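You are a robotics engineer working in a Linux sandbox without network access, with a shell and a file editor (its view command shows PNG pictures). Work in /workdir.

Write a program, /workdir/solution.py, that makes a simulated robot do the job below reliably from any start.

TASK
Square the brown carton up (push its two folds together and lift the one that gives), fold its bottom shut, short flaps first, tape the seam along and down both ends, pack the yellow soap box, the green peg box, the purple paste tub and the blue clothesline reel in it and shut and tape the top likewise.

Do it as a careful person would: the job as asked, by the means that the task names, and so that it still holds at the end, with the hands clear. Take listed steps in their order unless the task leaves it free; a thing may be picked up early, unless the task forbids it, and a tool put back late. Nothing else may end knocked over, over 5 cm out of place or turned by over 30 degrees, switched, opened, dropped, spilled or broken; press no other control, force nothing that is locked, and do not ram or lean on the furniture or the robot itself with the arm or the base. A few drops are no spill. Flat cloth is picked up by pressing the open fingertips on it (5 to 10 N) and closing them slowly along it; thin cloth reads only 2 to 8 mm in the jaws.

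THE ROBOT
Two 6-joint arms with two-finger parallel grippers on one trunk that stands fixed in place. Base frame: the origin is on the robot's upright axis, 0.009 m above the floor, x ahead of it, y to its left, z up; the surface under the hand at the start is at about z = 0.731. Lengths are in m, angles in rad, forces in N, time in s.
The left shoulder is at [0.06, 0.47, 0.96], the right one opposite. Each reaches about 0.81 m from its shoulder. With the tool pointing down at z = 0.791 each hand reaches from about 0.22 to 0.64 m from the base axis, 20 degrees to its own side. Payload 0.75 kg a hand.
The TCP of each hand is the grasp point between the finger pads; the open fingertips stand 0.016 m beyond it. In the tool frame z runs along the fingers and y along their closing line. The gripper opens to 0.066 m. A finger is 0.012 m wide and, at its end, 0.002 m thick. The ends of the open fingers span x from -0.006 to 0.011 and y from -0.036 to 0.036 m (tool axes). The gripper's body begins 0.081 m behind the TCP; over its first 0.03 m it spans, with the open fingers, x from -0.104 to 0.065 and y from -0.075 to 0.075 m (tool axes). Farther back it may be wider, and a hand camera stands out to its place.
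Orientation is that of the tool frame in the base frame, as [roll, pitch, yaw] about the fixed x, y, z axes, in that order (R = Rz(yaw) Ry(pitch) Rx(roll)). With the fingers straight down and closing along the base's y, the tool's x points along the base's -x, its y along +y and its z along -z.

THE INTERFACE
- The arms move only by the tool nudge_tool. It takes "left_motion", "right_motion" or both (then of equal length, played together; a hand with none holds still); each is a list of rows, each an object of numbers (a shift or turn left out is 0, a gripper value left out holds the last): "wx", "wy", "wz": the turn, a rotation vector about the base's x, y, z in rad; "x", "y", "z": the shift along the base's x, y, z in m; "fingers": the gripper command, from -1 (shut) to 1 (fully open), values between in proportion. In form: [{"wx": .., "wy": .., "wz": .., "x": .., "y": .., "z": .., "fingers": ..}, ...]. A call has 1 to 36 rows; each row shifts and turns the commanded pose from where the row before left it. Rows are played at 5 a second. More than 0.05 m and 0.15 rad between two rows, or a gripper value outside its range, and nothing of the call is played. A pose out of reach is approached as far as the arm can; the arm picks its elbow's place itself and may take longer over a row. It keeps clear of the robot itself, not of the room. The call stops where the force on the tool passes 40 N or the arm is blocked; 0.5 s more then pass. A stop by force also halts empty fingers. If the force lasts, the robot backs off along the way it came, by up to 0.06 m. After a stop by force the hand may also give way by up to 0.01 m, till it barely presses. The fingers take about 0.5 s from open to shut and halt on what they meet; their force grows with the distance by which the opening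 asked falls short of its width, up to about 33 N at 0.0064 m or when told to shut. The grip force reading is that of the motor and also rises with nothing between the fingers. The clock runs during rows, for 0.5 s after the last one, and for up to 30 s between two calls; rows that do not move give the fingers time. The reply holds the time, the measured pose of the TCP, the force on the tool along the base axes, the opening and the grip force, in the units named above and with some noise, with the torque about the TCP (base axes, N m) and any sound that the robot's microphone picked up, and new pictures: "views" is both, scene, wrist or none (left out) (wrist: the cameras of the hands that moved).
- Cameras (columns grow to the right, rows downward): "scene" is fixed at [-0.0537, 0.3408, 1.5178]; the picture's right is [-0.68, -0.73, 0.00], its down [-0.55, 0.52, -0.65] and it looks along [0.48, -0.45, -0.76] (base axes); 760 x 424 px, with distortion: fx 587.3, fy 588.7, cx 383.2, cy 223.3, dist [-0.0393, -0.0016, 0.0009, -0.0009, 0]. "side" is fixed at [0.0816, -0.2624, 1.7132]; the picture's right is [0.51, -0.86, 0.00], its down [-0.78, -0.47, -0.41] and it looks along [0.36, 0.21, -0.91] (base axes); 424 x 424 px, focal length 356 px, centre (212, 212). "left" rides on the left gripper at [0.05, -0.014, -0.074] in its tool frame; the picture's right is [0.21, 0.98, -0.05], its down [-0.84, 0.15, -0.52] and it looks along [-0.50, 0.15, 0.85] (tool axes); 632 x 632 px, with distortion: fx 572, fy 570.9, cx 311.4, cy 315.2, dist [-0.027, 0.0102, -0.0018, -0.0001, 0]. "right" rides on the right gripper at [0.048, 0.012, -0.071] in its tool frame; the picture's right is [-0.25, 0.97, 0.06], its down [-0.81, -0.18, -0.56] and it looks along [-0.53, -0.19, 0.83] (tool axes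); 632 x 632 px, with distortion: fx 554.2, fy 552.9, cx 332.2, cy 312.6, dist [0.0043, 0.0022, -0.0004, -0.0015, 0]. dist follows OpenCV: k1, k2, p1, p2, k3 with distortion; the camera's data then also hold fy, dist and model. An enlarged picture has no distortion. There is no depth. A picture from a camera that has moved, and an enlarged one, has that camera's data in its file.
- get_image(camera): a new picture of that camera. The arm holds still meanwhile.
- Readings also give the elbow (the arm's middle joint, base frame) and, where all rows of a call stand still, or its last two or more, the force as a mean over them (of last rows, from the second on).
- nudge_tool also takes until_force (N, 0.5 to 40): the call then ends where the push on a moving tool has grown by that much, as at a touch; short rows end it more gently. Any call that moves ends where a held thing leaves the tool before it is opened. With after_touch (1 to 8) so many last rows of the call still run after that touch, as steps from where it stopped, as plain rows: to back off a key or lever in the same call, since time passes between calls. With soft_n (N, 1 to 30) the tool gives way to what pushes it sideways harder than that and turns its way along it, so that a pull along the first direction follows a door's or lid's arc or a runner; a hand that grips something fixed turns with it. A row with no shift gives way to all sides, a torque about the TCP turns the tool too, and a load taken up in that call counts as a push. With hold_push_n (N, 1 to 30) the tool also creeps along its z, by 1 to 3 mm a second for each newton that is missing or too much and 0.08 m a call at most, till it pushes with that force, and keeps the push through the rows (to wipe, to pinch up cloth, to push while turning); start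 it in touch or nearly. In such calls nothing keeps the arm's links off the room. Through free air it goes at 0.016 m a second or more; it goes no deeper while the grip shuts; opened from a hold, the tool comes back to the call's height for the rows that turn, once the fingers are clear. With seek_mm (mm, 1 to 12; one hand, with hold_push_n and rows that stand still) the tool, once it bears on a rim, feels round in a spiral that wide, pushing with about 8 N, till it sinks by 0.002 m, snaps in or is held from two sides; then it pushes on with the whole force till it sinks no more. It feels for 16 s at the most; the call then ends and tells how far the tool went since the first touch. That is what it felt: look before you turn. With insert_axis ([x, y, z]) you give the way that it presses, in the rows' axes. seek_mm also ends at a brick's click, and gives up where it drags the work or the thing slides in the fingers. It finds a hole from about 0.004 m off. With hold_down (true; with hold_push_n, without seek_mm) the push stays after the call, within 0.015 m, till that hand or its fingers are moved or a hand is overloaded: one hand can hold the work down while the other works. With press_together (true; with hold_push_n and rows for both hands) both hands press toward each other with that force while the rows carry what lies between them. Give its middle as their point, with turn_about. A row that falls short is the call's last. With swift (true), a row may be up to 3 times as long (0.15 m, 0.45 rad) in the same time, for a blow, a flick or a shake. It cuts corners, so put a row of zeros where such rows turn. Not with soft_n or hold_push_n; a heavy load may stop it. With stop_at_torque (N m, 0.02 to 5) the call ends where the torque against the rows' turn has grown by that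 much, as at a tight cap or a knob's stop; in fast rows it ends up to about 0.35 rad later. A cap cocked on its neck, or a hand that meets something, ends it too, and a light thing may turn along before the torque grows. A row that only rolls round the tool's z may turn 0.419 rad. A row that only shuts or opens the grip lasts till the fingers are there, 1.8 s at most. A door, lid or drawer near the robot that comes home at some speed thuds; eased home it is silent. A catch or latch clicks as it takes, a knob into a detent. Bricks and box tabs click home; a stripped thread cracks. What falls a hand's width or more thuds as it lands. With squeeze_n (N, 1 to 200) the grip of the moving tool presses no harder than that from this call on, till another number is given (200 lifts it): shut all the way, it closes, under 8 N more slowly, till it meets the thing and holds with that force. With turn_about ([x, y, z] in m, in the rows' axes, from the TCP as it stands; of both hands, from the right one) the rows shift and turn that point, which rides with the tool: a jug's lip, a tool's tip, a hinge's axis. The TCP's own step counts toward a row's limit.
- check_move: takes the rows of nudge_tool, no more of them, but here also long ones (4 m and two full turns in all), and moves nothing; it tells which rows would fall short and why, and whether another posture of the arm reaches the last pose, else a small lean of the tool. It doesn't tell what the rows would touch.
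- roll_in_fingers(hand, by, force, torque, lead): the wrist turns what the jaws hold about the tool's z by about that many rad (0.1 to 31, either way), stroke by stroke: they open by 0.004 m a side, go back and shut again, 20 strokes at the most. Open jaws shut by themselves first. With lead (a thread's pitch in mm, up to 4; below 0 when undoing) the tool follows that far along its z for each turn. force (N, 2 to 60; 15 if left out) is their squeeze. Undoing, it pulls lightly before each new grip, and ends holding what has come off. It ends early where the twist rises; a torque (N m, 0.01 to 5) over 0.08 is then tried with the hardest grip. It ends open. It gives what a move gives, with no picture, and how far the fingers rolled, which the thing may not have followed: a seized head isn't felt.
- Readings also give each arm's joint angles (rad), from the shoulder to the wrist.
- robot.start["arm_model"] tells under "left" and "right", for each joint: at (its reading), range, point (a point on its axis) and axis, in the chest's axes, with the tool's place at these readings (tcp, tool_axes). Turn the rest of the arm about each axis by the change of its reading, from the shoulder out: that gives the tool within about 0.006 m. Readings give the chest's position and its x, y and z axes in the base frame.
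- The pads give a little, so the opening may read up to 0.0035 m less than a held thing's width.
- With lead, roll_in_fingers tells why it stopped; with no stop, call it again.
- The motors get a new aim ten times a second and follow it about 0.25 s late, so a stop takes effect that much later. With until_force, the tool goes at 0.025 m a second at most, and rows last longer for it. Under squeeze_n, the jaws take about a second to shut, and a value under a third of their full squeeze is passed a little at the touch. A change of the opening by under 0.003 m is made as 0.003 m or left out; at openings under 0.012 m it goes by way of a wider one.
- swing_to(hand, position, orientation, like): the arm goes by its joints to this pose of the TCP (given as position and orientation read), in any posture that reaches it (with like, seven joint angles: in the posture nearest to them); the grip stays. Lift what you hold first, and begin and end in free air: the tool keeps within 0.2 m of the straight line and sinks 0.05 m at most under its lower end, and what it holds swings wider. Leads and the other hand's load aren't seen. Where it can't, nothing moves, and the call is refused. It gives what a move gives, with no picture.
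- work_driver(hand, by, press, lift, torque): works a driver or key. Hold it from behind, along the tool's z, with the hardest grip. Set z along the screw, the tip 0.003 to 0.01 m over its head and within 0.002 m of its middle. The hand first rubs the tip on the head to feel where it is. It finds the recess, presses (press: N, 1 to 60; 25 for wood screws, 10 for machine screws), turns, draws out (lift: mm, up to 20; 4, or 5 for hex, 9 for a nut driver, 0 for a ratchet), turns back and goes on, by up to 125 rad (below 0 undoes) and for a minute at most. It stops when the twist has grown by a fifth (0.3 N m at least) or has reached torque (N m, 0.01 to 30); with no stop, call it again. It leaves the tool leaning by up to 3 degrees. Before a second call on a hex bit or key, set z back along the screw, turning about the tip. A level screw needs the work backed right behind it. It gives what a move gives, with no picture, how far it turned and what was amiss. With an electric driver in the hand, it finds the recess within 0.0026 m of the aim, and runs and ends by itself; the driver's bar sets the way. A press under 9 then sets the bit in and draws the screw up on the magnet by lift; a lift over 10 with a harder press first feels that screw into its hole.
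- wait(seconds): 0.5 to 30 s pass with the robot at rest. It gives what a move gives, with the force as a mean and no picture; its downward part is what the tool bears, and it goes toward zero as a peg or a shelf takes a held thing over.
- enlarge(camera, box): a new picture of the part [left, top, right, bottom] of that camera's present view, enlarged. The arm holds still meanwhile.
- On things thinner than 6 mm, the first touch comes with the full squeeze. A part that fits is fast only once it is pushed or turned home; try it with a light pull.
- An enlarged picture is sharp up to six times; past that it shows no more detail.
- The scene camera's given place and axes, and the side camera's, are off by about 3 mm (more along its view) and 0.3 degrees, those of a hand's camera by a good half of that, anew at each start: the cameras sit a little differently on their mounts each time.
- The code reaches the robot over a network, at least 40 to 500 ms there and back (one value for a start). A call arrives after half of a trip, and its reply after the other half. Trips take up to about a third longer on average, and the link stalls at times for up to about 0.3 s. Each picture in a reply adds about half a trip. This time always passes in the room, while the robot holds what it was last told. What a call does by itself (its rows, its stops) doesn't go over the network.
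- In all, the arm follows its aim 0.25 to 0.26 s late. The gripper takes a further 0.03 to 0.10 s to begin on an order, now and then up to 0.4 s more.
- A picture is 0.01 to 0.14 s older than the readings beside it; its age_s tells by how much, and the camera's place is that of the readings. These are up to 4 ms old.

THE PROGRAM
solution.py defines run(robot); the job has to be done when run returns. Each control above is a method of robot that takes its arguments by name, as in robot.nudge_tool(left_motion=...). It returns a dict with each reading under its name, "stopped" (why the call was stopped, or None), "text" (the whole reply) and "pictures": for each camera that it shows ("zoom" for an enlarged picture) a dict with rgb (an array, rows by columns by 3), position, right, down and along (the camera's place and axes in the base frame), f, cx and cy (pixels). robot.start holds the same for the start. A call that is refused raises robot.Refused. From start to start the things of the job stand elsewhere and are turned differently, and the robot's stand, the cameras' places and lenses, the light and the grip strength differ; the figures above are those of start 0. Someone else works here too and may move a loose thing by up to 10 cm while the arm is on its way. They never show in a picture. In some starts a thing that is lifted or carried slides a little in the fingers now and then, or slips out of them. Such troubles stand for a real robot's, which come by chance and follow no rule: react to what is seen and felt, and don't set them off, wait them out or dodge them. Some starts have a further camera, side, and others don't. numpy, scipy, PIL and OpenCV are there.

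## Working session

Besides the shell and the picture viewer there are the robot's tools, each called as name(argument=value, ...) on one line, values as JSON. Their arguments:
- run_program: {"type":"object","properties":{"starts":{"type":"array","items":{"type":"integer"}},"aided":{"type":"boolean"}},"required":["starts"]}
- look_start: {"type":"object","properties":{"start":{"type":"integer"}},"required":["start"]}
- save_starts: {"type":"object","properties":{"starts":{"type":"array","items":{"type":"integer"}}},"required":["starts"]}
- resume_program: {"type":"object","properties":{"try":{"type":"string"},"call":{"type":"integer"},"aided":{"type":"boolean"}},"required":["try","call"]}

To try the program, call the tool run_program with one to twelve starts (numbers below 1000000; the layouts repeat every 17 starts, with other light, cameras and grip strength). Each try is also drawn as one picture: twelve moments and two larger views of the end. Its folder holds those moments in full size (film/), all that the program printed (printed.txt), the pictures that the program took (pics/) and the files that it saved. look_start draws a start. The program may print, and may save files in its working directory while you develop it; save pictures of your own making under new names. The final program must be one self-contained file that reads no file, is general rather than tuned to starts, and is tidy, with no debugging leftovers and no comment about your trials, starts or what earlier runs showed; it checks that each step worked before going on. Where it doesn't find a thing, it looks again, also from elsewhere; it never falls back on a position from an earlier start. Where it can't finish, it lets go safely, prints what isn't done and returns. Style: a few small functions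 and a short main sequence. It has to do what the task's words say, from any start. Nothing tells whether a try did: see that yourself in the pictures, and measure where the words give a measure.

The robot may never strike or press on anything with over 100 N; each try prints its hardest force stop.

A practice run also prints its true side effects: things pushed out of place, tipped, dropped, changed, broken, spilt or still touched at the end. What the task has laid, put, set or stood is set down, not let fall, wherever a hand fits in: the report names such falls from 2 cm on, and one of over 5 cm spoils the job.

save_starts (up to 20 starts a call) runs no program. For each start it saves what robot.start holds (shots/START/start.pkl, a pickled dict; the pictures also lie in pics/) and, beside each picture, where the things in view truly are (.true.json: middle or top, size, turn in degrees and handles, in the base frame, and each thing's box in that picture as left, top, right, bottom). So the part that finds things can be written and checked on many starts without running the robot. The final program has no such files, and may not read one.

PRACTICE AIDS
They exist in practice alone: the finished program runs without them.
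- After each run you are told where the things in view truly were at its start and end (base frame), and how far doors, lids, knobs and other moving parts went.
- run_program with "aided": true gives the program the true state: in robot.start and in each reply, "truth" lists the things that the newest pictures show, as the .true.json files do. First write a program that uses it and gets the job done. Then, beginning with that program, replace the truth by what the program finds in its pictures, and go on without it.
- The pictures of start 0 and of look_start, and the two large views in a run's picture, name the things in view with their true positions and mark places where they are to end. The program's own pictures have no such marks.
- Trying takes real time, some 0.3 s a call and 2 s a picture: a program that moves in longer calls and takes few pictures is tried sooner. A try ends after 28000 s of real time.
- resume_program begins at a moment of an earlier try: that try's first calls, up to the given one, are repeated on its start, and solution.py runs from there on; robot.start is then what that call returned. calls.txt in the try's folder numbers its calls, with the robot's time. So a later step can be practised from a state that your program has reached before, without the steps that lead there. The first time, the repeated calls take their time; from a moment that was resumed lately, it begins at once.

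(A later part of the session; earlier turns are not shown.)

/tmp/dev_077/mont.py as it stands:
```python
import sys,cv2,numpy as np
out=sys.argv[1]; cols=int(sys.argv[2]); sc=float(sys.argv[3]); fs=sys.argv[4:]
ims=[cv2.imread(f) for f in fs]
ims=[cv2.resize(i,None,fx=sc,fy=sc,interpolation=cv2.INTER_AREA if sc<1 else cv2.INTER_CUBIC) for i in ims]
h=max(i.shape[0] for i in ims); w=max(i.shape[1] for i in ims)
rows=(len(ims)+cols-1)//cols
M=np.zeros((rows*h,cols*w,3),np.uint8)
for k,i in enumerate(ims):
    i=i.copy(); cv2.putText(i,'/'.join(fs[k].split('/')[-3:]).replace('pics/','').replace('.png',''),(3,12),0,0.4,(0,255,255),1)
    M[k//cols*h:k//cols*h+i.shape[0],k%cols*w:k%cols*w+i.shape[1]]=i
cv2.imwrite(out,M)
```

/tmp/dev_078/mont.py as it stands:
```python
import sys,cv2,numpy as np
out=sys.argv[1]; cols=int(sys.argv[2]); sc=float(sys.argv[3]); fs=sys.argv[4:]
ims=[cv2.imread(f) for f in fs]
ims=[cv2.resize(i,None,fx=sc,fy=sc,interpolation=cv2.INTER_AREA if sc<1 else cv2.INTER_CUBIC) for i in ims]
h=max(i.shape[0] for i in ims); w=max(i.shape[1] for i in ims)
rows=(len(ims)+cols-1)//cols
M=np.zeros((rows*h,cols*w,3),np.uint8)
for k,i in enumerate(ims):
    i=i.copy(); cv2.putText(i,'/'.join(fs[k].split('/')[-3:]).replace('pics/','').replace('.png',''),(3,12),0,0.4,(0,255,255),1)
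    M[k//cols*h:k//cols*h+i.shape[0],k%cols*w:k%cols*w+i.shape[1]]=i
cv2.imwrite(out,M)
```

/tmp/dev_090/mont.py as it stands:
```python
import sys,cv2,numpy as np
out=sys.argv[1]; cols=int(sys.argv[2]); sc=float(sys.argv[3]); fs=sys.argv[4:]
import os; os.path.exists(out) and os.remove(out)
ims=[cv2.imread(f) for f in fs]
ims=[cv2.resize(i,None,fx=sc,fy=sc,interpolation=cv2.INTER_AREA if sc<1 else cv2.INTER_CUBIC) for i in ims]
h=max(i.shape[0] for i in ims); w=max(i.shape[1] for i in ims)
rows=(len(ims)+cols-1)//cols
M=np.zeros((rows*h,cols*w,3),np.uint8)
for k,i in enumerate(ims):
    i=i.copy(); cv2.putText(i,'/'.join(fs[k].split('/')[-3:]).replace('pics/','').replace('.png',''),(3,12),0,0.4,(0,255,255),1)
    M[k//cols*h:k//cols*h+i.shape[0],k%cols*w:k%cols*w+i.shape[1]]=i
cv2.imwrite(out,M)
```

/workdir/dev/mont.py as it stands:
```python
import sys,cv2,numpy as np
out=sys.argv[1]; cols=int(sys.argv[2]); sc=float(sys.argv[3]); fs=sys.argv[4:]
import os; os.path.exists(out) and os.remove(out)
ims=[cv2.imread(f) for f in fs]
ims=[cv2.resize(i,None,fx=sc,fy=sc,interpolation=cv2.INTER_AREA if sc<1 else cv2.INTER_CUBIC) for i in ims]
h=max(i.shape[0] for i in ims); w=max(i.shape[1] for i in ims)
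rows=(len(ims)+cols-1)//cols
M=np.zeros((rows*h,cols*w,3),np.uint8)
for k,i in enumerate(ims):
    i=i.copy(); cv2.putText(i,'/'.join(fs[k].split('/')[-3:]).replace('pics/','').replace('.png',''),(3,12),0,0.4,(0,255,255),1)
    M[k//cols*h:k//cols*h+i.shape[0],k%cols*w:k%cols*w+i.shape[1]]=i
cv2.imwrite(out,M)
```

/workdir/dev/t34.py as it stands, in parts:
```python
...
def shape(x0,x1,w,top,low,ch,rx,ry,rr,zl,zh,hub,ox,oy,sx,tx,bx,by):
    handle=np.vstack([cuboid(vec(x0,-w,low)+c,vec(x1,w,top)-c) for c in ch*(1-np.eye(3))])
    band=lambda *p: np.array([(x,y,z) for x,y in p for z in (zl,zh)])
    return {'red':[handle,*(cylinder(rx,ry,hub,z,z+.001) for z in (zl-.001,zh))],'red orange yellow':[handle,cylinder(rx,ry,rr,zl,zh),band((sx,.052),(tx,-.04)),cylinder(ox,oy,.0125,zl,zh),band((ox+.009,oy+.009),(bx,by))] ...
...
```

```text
truly, at the end (base frame, m): brown carton middle [0.481, -0.188, 0.795], turned -73.0 degrees; yellow soap box middle [0.336, -0.166, 0.766], turned 107.0 degrees; brown carton inside top [0.398, -0.213, 0.751], turned -73.0 degrees; green peg box middle [0.416, -0.146, 0.768], turned -78.0 degrees; purple paste tub middle [0.449, -0.215, 0.768], turned 142.0 degrees; blue clothesline reel middle [0.361, -0.24, 0.766], turned 22.0 degrees; red tape gun middle [0.414, -0.519, 0.772], turned -54.0 degrees; brown carton left wall middle [0.363, -0.099, 0.795], turned to 88.3 degrees (shut 90.0, open 0.0); brown carton left top flap middle [0.377, -0.14, 0.842], turned to 90.0 degrees (shut 90.0, open 0.0); goods board middle [0.413, 0.154, 0.749], turned -78.0 degrees; brown carton left bottom flap middle [0.377, -0.14, 0.748], turned to 89.7 degrees (shut 90.0, open 0.0); brown carton back top flap middle [0.358, -0.231, 0.846], turned to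 90.2 degrees (shut 90.0, open 0.0); brown carton right wall middle [0.435, -0.332, 0.795], turned to 88.3 degrees (shut 90.0, open 0.0); brown carton front top flap middle [0.44, -0.2, 0.846], turned to 90.2 degrees (shut 90.0, open 0.0); brown carton right top flap middle [0.421, -0.291, 0.839], turned to 93.4 degrees (shut 90.0, open 0.0); brown carton back wall middle [0.317, -0.243, 0.795], turned to 91.7 degrees (shut 90.0, open 0.0)
truly, parts that move: brown carton left wall turns from 90 (shut) to 0 (open) degrees: 2 at the start, 2 to 134.6 on the way, 88.3 at the end; brown carton front bottom flap turns from 90 (shut) to 0 (open) degrees: 0 at the start, -0.4 to 90.3 on the way, 90 at the end; brown carton left bottom flap turns from 90 (shut) to 0 (open) degrees: 0 at the start, 0 to 100.7 on the way, 89.7 at the end; brown carton back wall turns from 90 (shut) to 0 (open) degrees: 178 at the start, 45.4 to 178 on the way, 91.7 at the end; brown carton front top flap turns from 90 (shut) to 0 (open) degrees: 0 at the start, -0.5 to 90.3 on the way, 90.2 at the end; brown carton left top flap turns from 90 (shut) to 0 (open) degrees: 0 at the start, 0 to 90 on the way, 90 at the end; brown carton back bottom flap turns from 90 (shut) to 0 (open) degrees: 0 at the start, -11.3 to 90.3 on the way, 90 at the end; brown carton back top flap turns from 90 (shut) to 0 (open) degrees: 0 at the start, -0.2 to 90.3 on the way, 90.2 at the end

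start 167: the program ran to its end; ended at 1710 s after 970 calls; force stops 0; side effects: none; picture: runs/142_start167/film.png
truly, at the start (base frame, m): brown carton middle [0.424, -0.091, 0.75], turned -76.0 degrees; yellow soap box middle [0.492, 0.22, 0.778], turned 116.0 degrees; brown carton inside top [0.381, -0.101, 0.836], turned -76.0 degrees; green peg box middle [0.425, 0.171, 0.78], turned -67.0 degrees; purple paste tub middle [0.576, 0.173, 0.779], turned 35.0 degrees; blue clothesline reel middle [0.567, 0.254, 0.778], turned 1.0 degrees; brown carton front bottom flap middle [0.333, -0.112, 0.75], turned to 0.0 degrees (shut 90.0, open 0.0); brown carton left bottom flap middle [0.328, -0.077, 0.756], turned to 0.0 degrees (shut 90.0, open 0.0); brown carton left wall middle [0.416, -0.056, 0.756], turned to 2.0 degrees (shut 90.0, open 0.0); brown carton back bottom flap middle [0.372, -0.278, 0.759], turned to 0.0 degrees (shut 90.0, open 0.0); brown carton back wall middle [0.464, -0.256, 0.759], turned to 178.0 degrees (shut 90.0, open 0.0); brown carton front top flap middle [0.515, -0.069, 0.75], turned to 0.0 degrees (shut 90.0, open 0.0); brown carton left top flap middle [0.503, -0.035, 0.756], turned to 0.0 degrees (shut 90.0, open 0.0); brown carton back top flap middle [0.555, -0.234, 0.759], turned to 0.0 degrees (shut 90.0, open 0.0); goods board middle [0.507, 0.202, 0.754], turned -69.0 degrees; carton leaflet middle [0.782, -0.111, 0.88], turned -87.0 degrees
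truly, at the end (base frame, m): brown carton middle [0.477, -0.203, 0.8], turned -72.0 degrees; brown carton right top flap middle [0.418, -0.308, 0.842], turned to 95.9 degrees (shut 90.0, open 0.0); brown carton right wall middle [0.432, -0.348, 0.8], turned to 87.9 degrees (shut 90.0, open 0.0); brown carton left wall middle [0.358, -0.116, 0.8], turned to 87.9 degrees (shut 90.0, open 0.0); brown carton left top flap middle [0.372, -0.157, 0.847], turned to 90.0 degrees (shut 90.0, open 0.0); brown carton back top flap middle [0.354, -0.248, 0.851], turned to 90.2 degrees (shut 90.0, open 0.0); red tape gun middle [0.544, -0.497, 0.777], turned 32.0 degrees; brown carton back wall middle [0.313, -0.261, 0.8], turned to 92.1 degrees (shut 90.0, open 0.0); goods board middle [0.507, 0.202, 0.754], turned -69.0 degrees; brown carton right bottom flap middle [0.418, -0.307, 0.753], turned to 89.7 degrees (shut 90.0, open 0.0); brown carton front top flap middle [0.436, -0.216, 0.851], turned to 90.3 degrees (shut 90.0, open 0.0)
truly, parts that move: brown carton front bottom flap turns from 90 (shut) to 0 (open) degrees: 0 at the start, 0 to 90.3 on the way, 90 at the end; brown carton left bottom flap turns from 90 (shut) to 0 (open) degrees: 0 at the start, 0 to 100.2 on the way, 89.7 at the end; brown carton left wall turns from 90 (shut) to 0 (open) degrees: 2 at the start, 2 to 134.3 on the way, 87.9 at the end; brown carton back bottom flap turns from 90 (shut) to 0 (open) degrees: 0 at the start, -12.1 to 90.3 on the way, 90 at the end; brown carton back wall turns from 90 (shut) to 0 (open) degrees: 178 at the start, 45.7 to 178 on the way, 92.1 at the end; brown carton front top flap turns from 90 (shut) to 0 (open) degrees: 0 at the start, -0.3 to 90.3 on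 the way, 90.3 at the end; brown carton left top flap turns from 90 (shut) to 0 (open) degrees: 0 at the start, 0 to 94.8 on the way, 90 at the end; brown carton back top flap turns from 90 (shut) to 0 (open) degrees: 0 at the start, -1.4 to 90.3 on the way, 90.2 at the end

start 168: the program ran to its end; ended at 2263 s after 1249 calls; force stops 0; side effects: none; picture: runs/142_start168/film.png
truly, at the start (base frame, m): brown carton middle [0.375, -0.163, 0.741], turned -93.0 degrees; yellow soap box middle [0.276, 0.077, 0.768], turned 104.0 degrees; brown carton inside top [0.33, -0.161, 0.828], turned -93.0 degrees; green peg box middle [0.362, 0.127, 0.77], turned -40.0 degrees; purple paste tub middle [0.457, 0.09, 0.77], turned 47.0 degrees; blue clothesline reel middle [0.4, 0.178, 0.771], turned -71.0 degrees; goods board middle [0.36, 0.12, 0.746], turned -68.0 degrees; brown carton left wall middle [0.377, -0.128, 0.748], turned to 2.0 degrees (shut 90.0, open 0.0); brown carton back wall middle [0.366, -0.333, 0.751], turned to 178.0 degrees (shut 90.0, open 0.0); brown carton front bottom flap middle [0.281, -0.159, 0.741], turned to 0.0 degrees (shut 90.0, open 0.0); brown carton left bottom flap middle [0.287, -0.124, 0.748], turned to 0.0 degrees (shut 90.0, open 0.0); brown carton front top flap middle [0.469, -0.168, 0.741], turned to 0.0 degrees (shut 90.0, open 0.0); brown carton left top flap middle [0.467, -0.133, 0.748], turned to 0.0 degrees (shut 90.0, open 0.0); brown carton back bottom flap middle [0.273, -0.328, 0.751], turned to 0.0 degrees (shut 90.0, open 0.0); brown carton back top flap middle [0.46, -0.338, 0.751], turned to 0.0 degrees (shut 90.0, open 0.0); brown carton right wall middle [0.365, -0.368, 0.744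], turned to 2.0 degrees (shut 90.0, open 0.0)
truly, at the end (base frame, m): brown carton middle [0.473, -0.151, 0.792], turned -65.0 degrees; brown carton inside top [0.394, -0.188, 0.747], turned -65.0 degrees; purple paste tub middle [0.453, -0.174, 0.761], turned -138.0 degrees; red tape gun middle [0.43, -0.557, 0.768], turned 47.0 degrees; goods board middle [0.359, 0.122, 0.746], turned -67.0 degrees; brown carton right top flap middle [0.428, -0.262, 0.835], turned to 95.0 degrees (shut 90.0, open 0.0); brown carton left wall middle [0.344, -0.08, 0.792], turned to 88.3 degrees (shut 90.0, open 0.0); brown carton right wall middle [0.447, -0.301, 0.792], turned to 88.3 degrees (shut 90.0, open 0.0); brown carton left top flap middle [0.363, -0.118, 0.839], turned to 90.0 degrees (shut 90.0, open 0.0); brown carton back top flap middle [0.357, -0.211, 0.842], turned to 90.2 degrees (shut 90.0, open 0.0); brown carton back wall middle [0.318, -0.229, 0.792], turned to 91.7 degrees (shut 90.0, open 0.0); brown carton right bottom flap middle [0.427, -0.262, 0.745], turned to 89.7 degrees (shut 90.0, open 0.0); brown carton front top flap middle [0.434, -0.17, 0.842], turned to 90.2 degrees (shut 90.0, open 0.0); brown carton front bottom flap middle [0.434, -0.17, 0.741], turned to 90.0 degrees (shut 90.0, open 0.0)
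truly, parts that move: brown carton left wall turns from 90 (shut) to 0 (open) degrees: 2 at the start, 2 to 133.3 on the way, 88.3 at the end; brown carton back wall turns from 90 (shut) to 0 (open) degrees: 178 at the start, 46.7 to 178 on the way, 91.7 at the end; brown carton front bottom flap turns from 90 (shut) to 0 (open) degrees: 0 at the start, 0 to 90.3 on the way, 90 at the end; brown carton left bottom flap turns from 90 (shut) to 0 (open) degrees: 0 at the start, 0 to 102.1 on the way, 89.7 at the end; brown carton front top flap turns from 90 (shut) to 0 (open) degrees: 0 at the start, -0.5 to 90.3 on the way, 90.2 at the end; brown carton left top flap turns from 90 (shut) to 0 (open) degrees: 0 at the start, 0 to 98.9 on the way, 90 at the end; brown carton back bottom flap turns from 90 (shut) to 0 (open) degrees: 0 at the start, -11.5 to 90.3 on the way, 90 at the end; brown carton back top flap turns from 90 (shut) to 0 (open) degrees: 0 at the start, -0.1 to 90.3 on the way, 90.2 at the end

start 169: the program ran to its end; ended at 1697 s after 948 calls; force stops 0; side effects: none; picture: runs/142_start169/film.png
truly, at the start (base frame, m): brown carton middle [0.337, -0.134, 0.742], turned -80.0 degrees; yellow soap box middle [0.538, 0.144, 0.768], turned -101.0 degrees; brown carton inside top [0.293, -0.142, 0.829], turned -80.0 degrees; green peg box middle [0.442, 0.187, 0.77], turned -80.0 degrees; purple paste tub middle [0.354, 0.124, 0.77], turned -10.0 degrees; blue clothesline reel middle [0.369, 0.229, 0.771], turned -109.0 degrees; brown carton left bottom flap middle [0.242, -0.116, 0.749], turned to 0.0 degrees (shut 90.0, open 0.0); brown carton left wall middle [0.331, -0.099, 0.749], turned to 2.0 degrees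 (shut 90.0, open 0.0); brown carton front bottom flap middle [0.245, -0.151, 0.742], turned to 0.0 degrees (shut 90.0, open 0.0); brown carton left top flap middle [0.419, -0.083, 0.749], turned to 0.0 degrees (shut 90.0, open 0.0); brown carton front top flap middle [0.429, -0.117, 0.742], turned to 0.0 degrees (shut 90.0, open 0.0); goods board middle [0.436, 0.173, 0.746], turned 84.0 degrees; brown carton back bottom flap middle [0.275, -0.318, 0.752], turned to 0.0 degrees (shut 90.0, open 0.0); brown carton back wall middle [0.368, -0.301, 0.752], turned to 178.0 degrees (shut 90.0, open 0.0); brown carton back top flap middle [0.46, -0.284, 0.752], turned to 0.0 degrees (shut 90.0, open 0.0)
truly, at the end (base frame, m): brown carton middle [0.477, -0.186, 0.793], turned -74.0 degrees; yellow soap box middle [0.331, -0.164, 0.764], turned 107.0 degrees; brown carton inside top [0.393, -0.21, 0.749], turned -74.0 degrees; green peg box middle [0.418, -0.143, 0.766], turned 105.0 degrees; purple paste tub middle [0.447, -0.214, 0.764], turned 26.0 degrees; blue clothesline reel middle [0.356, -0.237, 0.765], turned -86.0 degrees; red tape gun middle [0.41, -0.496, 0.77], turned 15.0 degrees; brown carton left top flap middle [0.373, -0.137, 0.84], turned to 90.0 degrees (shut 90.0, open 0.0); brown carton right top flap middle [0.415, -0.289, 0.837], turned to 93.9 degrees (shut 90.0, open 0.0); brown carton right wall middle [0.428, -0.33, 0.793], turned to 88.1 degrees (shut 90.0, open 0.0); brown carton left wall middle [0.36, -0.096, 0.793], turned to 88.1 degrees (shut 90.0, open 0.0); brown carton back top flap middle [0.353, -0.228, 0.844], turned to 90.2 degrees (shut 90.0, open 0.0); brown carton back wall middle [0.311, -0.24, 0.793], turned to 91.9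 degrees (shut 90.0, open 0.0); brown carton right bottom flap middle [0.414, -0.289, 0.746], turned to 89.7 degrees (shut 90.0, open 0.0); brown carton front top flap middle [0.435, -0.198, 0.844], turned to 90.3 degrees (shut 90.0, open 0.0); brown carton left bottom flap middle [0.373, -0.137, 0.746], turned to 89.7 degrees (shut 90.0, open 0.0)
truly, parts that move: brown carton left bottom flap turns from 90 (shut) to 0 (open) degrees: 0 at the start, 0 to 102.2 on the way, 89.7 at the end; brown carton left wall turns from 90 (shut) to 0 (open) degrees: 2 at the start, 2 to 134.1 on the way, 88.1 at the end; brown carton front bottom flap turns from 90 (shut) to 0 (open) degrees: 0 at the start, 0 to 90.3 on the way, 90 at the end; brown carton left top flap turns from 90 (shut) to 0 (open) degrees: 0 at the start, -0.1 to 101.8 on the way, 90 at the end; brown carton front top flap turns from 90 (shut) to 0 (open) degrees: 0 at the start, -0.1 to 90.3 on the way, 90.3 at the end; brown carton back bottom flap turns from 90 (shut) to 0 (open) degrees: 0 at the start, -11.3 to 90.3 on the way, 90 at the end; brown carton back wall turns from 90 (shut) to 0 (open) degrees: 178 at the start, 45.9 to 178 on the way, 91.9 at the end; brown carton back top flap turns from 90 (shut) to 0 (open) degrees: 0 at the start, -0.2 to 90.3 on the way, 90.2 at the end
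```

```bash
cd /workdir; cmp solution.py sol_141.py && echo same; for r in 148 152 160 161 162 163 164 165 166 167 168 169; do echo "$r: $(cat runs/142_start$r/printed.txt 2>/dev/null)"; done; cat dev/ends.py | head -30; cat dev/rends.py | head -30
```

```text
same
148: 
152: 
160: 
161: 
162: 
163: 
164: 
165: 
166: 
167: 
168: 
169: 
import sys,glob,os,subprocess
out=sys.argv[1]; fs=[]
for r in sys.argv[2:]:
    d=f'/workdir/runs/{r}'
    fs+=[sorted(glob.glob(d+'/film/*.png'))[-1]]+[sorted(glob.glob(d+f'/pics/*_{c}.png'),key=lambda f:int(os.path.basename(f).split('_')[0]))[-1] for c in ('left','right')]
import cv2,numpy as np
ims=[]
for f in fs:
    i=cv2.imread(f); h=260; i=cv2.resize(i,(int(i.shape[1]*h/i.shape[0]),h),interpolation=cv2.INTER_AREA)
    if i.shape[1]>300: i=i[:,50:350].copy()
    cv2.putText(i,f.split('/')[3][-8:]+f[-9:-4],(3,14),0,.45,(0,255,255),1); ims.append(i)
while len(ims)%6: ims.append(np.zeros_like(ims[-3]))
cv2.imwrite(out,np.vstack([np.hstack(ims[k:k+6]) for k in range(0,len(ims),6)]))
import sys,glob,os,cv2,numpy as np
ims=[]
for r in sys.argv[2:]:
    f=sorted(glob.glob(f'/workdir/runs/{r}/pics/*_right.png'),key=lambda f:int(os.path.basename(f).split('_')[0]))[-1]
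    i=cv2.imread(f)[130:400,220:490].astype(float)/255
    i=np.clip((i/np.percentile(i,70))**.8*.8,0,1); i=(i*255).astype(np.uint8)
    cv2.putText(i,r[-8:],(3,14),0,.45,(0,255,255),1); ims.append(i)
while len(ims)%6: ims.append(np.zeros_like(ims[0]))
cv2.imwrite(sys.argv[1],np.vstack([np.hstack(ims[k:k+6]) for k in range(0,len(ims),6)]))
```

```bash
cd /workdir; R=$(for r in 148 152 160 161 162 163 164 165 166 167 168 169; do echo 142_start$r; done); python3 dev/ends.py /tmp/e1.png $R; python3 dev/rends.py /tmp/e2.png $R; python3 - <<'E'
import os
import numpy as np
from PIL import Image
out=[]
for r,k in ((148,28),(152,14),(165,14),(168,28)):
    P=f'runs/142_start{r}/pics'
    fs=sorted([f for f in os.listdir(P) if f.endswith('zoom.png')],key=lambda f:int(f.split('_')[0]))
    sel=[f for f in fs if Image.open(P+'/'+f).size[0]>500]
    out+=[P+'/'+sel[int(i)] for i in np.linspace(len(sel)*.1,len(sel)-1,k)]
os.system('python3 dev/mont.py /tmp/m1.png 7 0.37 '+' '.join(out))
E
```

```text
(no output)
```

View /tmp/e1.png

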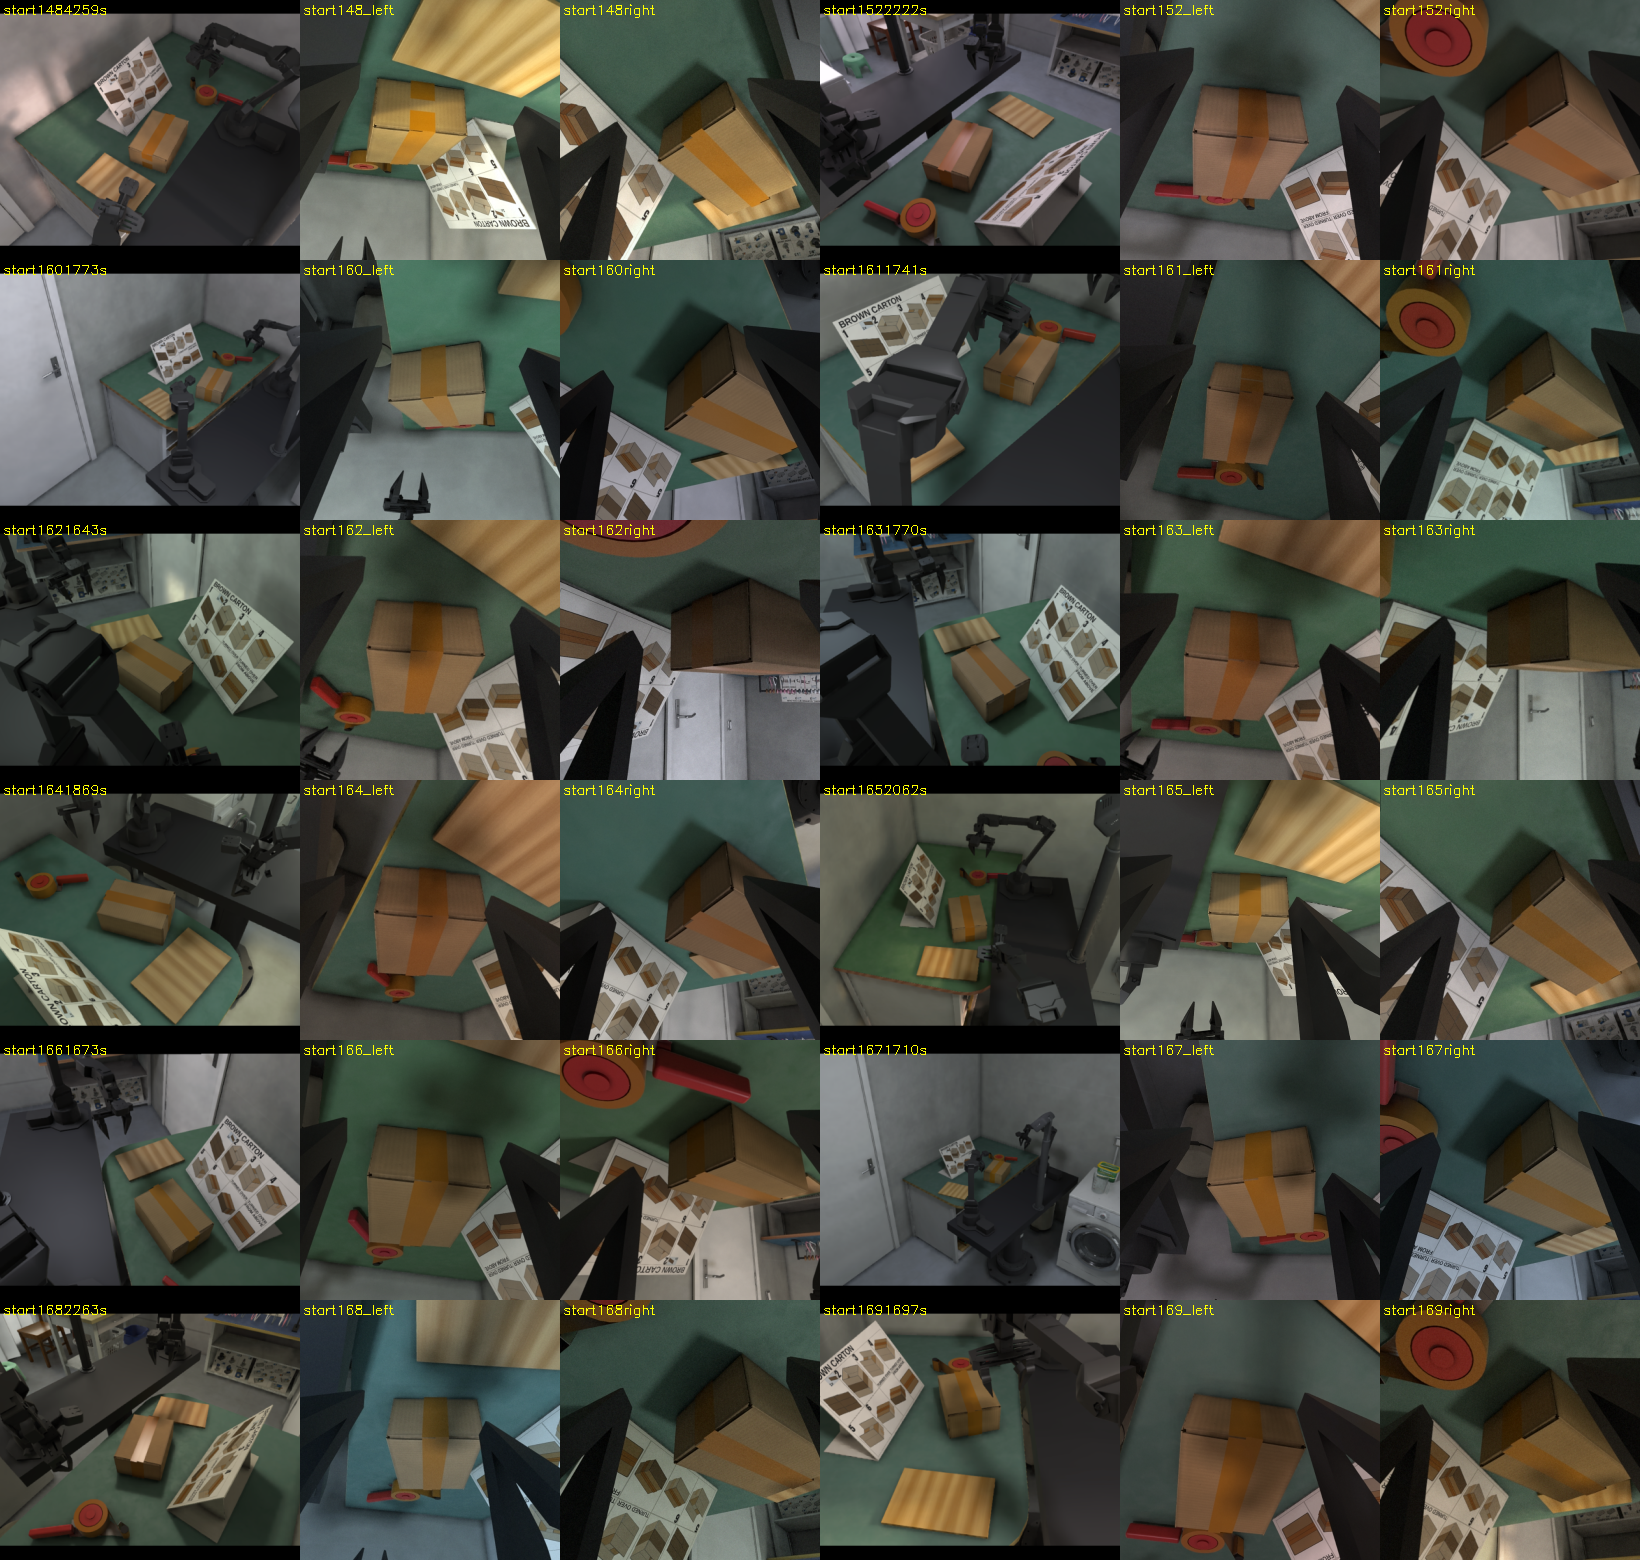

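View /tmp/e2.png

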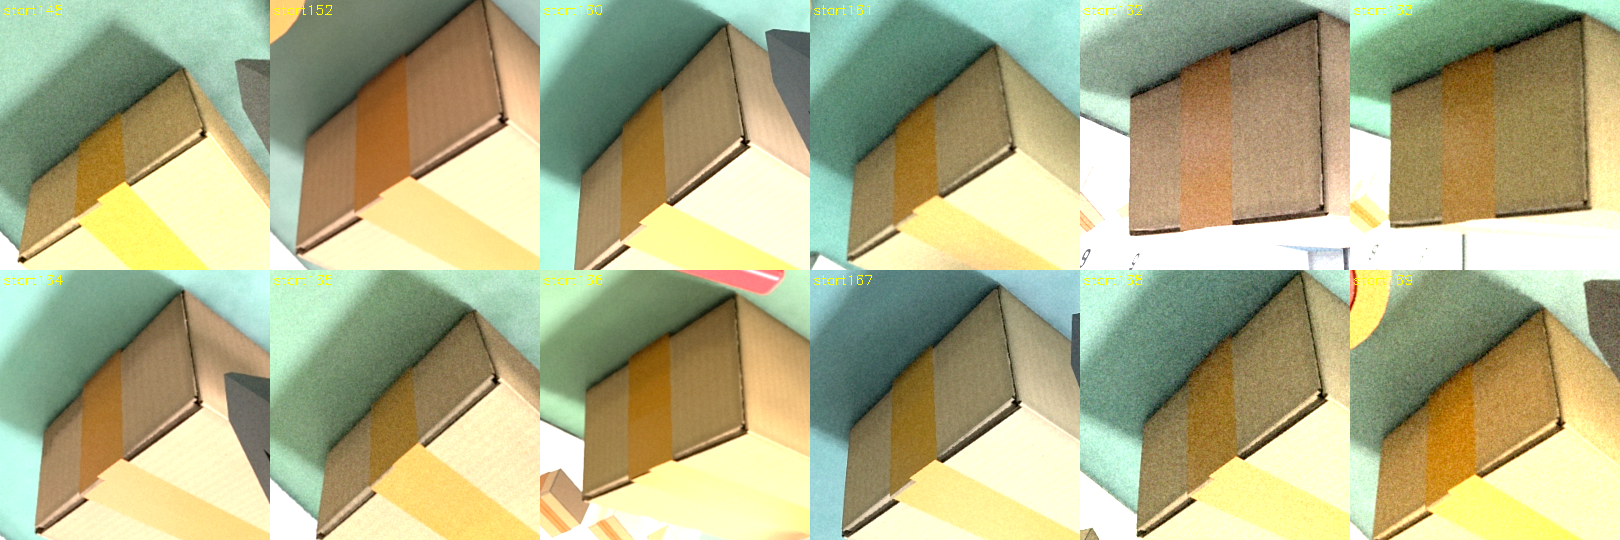

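View /tmp/m1.png

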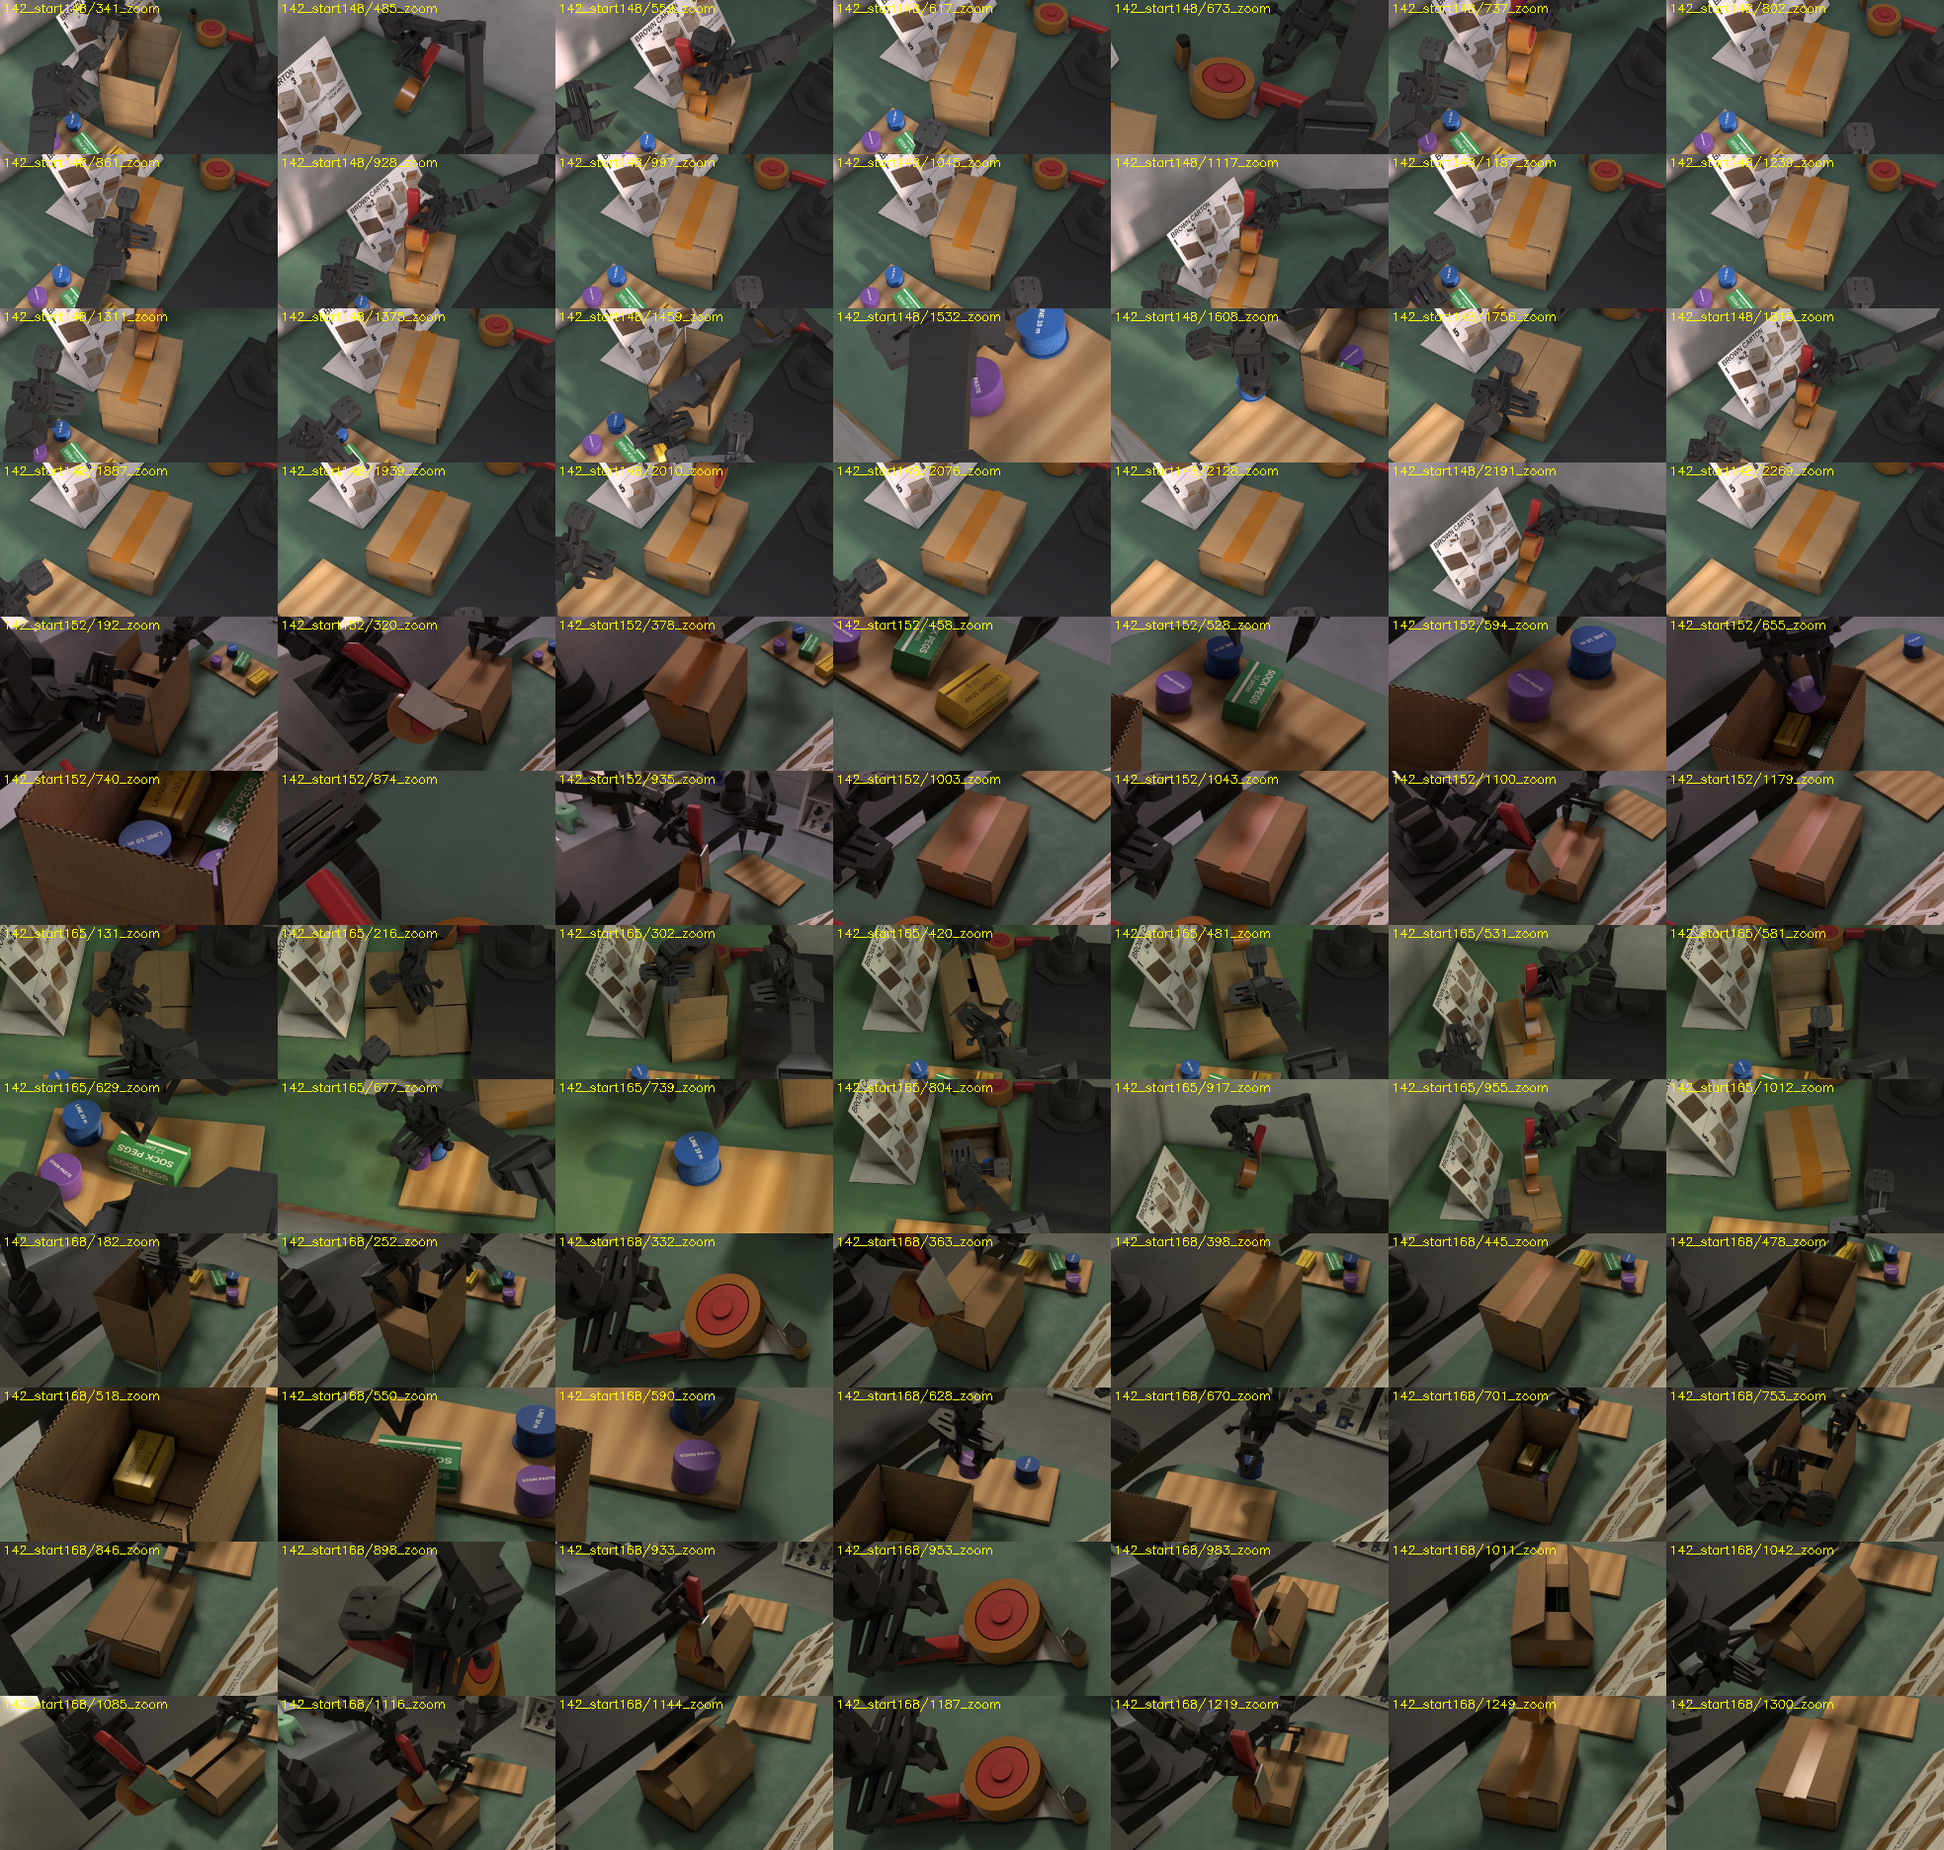

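```bash
cd /workdir; python3 - <<'E'
import os,cv2,numpy as np
rows=[]
for r in (148,160,161,163,164,167,168):
    P=f'runs/142_start{r}/pics'
    fs=sorted([f for f in os.listdir(P) if f.endswith('.png')],key=lambda f:int(f.split('_')[0]))
    k=max(i for i,f in enumerate(fs) if 'scene' in f)
    near=fs[k-10:k+12]
    pick=[f for f in near if 'left' in f][-4:]+[f for f in near if 'right' in f][-1:]+[f for f in near if 'zoom' in f][-2:]
    ims=[]
    for f in pick:
        i=cv2.imread(P+'/'+f); h,w=i.shape[:2]; i=i[:,(w-h)//2:(w-h)//2+h]
        i=(255*(cv2.resize(i,(290,290),interpolation=cv2.INTER_AREA)/255)**.6).astype(np.uint8)
        cv2.putText(i,f'{r} {f[:-4]}',(3,14),0,.45,(0,255,255),1); ims.append(i)
    while len(ims)<7: ims.append(np.zeros_like(ims[0]))
    rows.append(np.hstack(ims))
cv2.imwrite('/tmp/g1.png',np.vstack(rows))
E
cmp solution.py runs/142_start169/solution.py && echo "solution.py is the file that ran"; grep -n "print(\|open(\|# dev\|truth\|^import\|^from" solution.py
```

```text
solution.py is the file that ran
2:from contextlib import suppress
3:from functools import partial
4:from itertools import product
6:import cv2
7:import numpy as np
8:from numpy.linalg import inv, norm
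9:from scipy import ndimage
10:from scipy.spatial.transform import Rotation
2246:            print(f'Stopped because {trouble}. Not done:', '; '.join(words for words, _ in STEPS[i:]))
```

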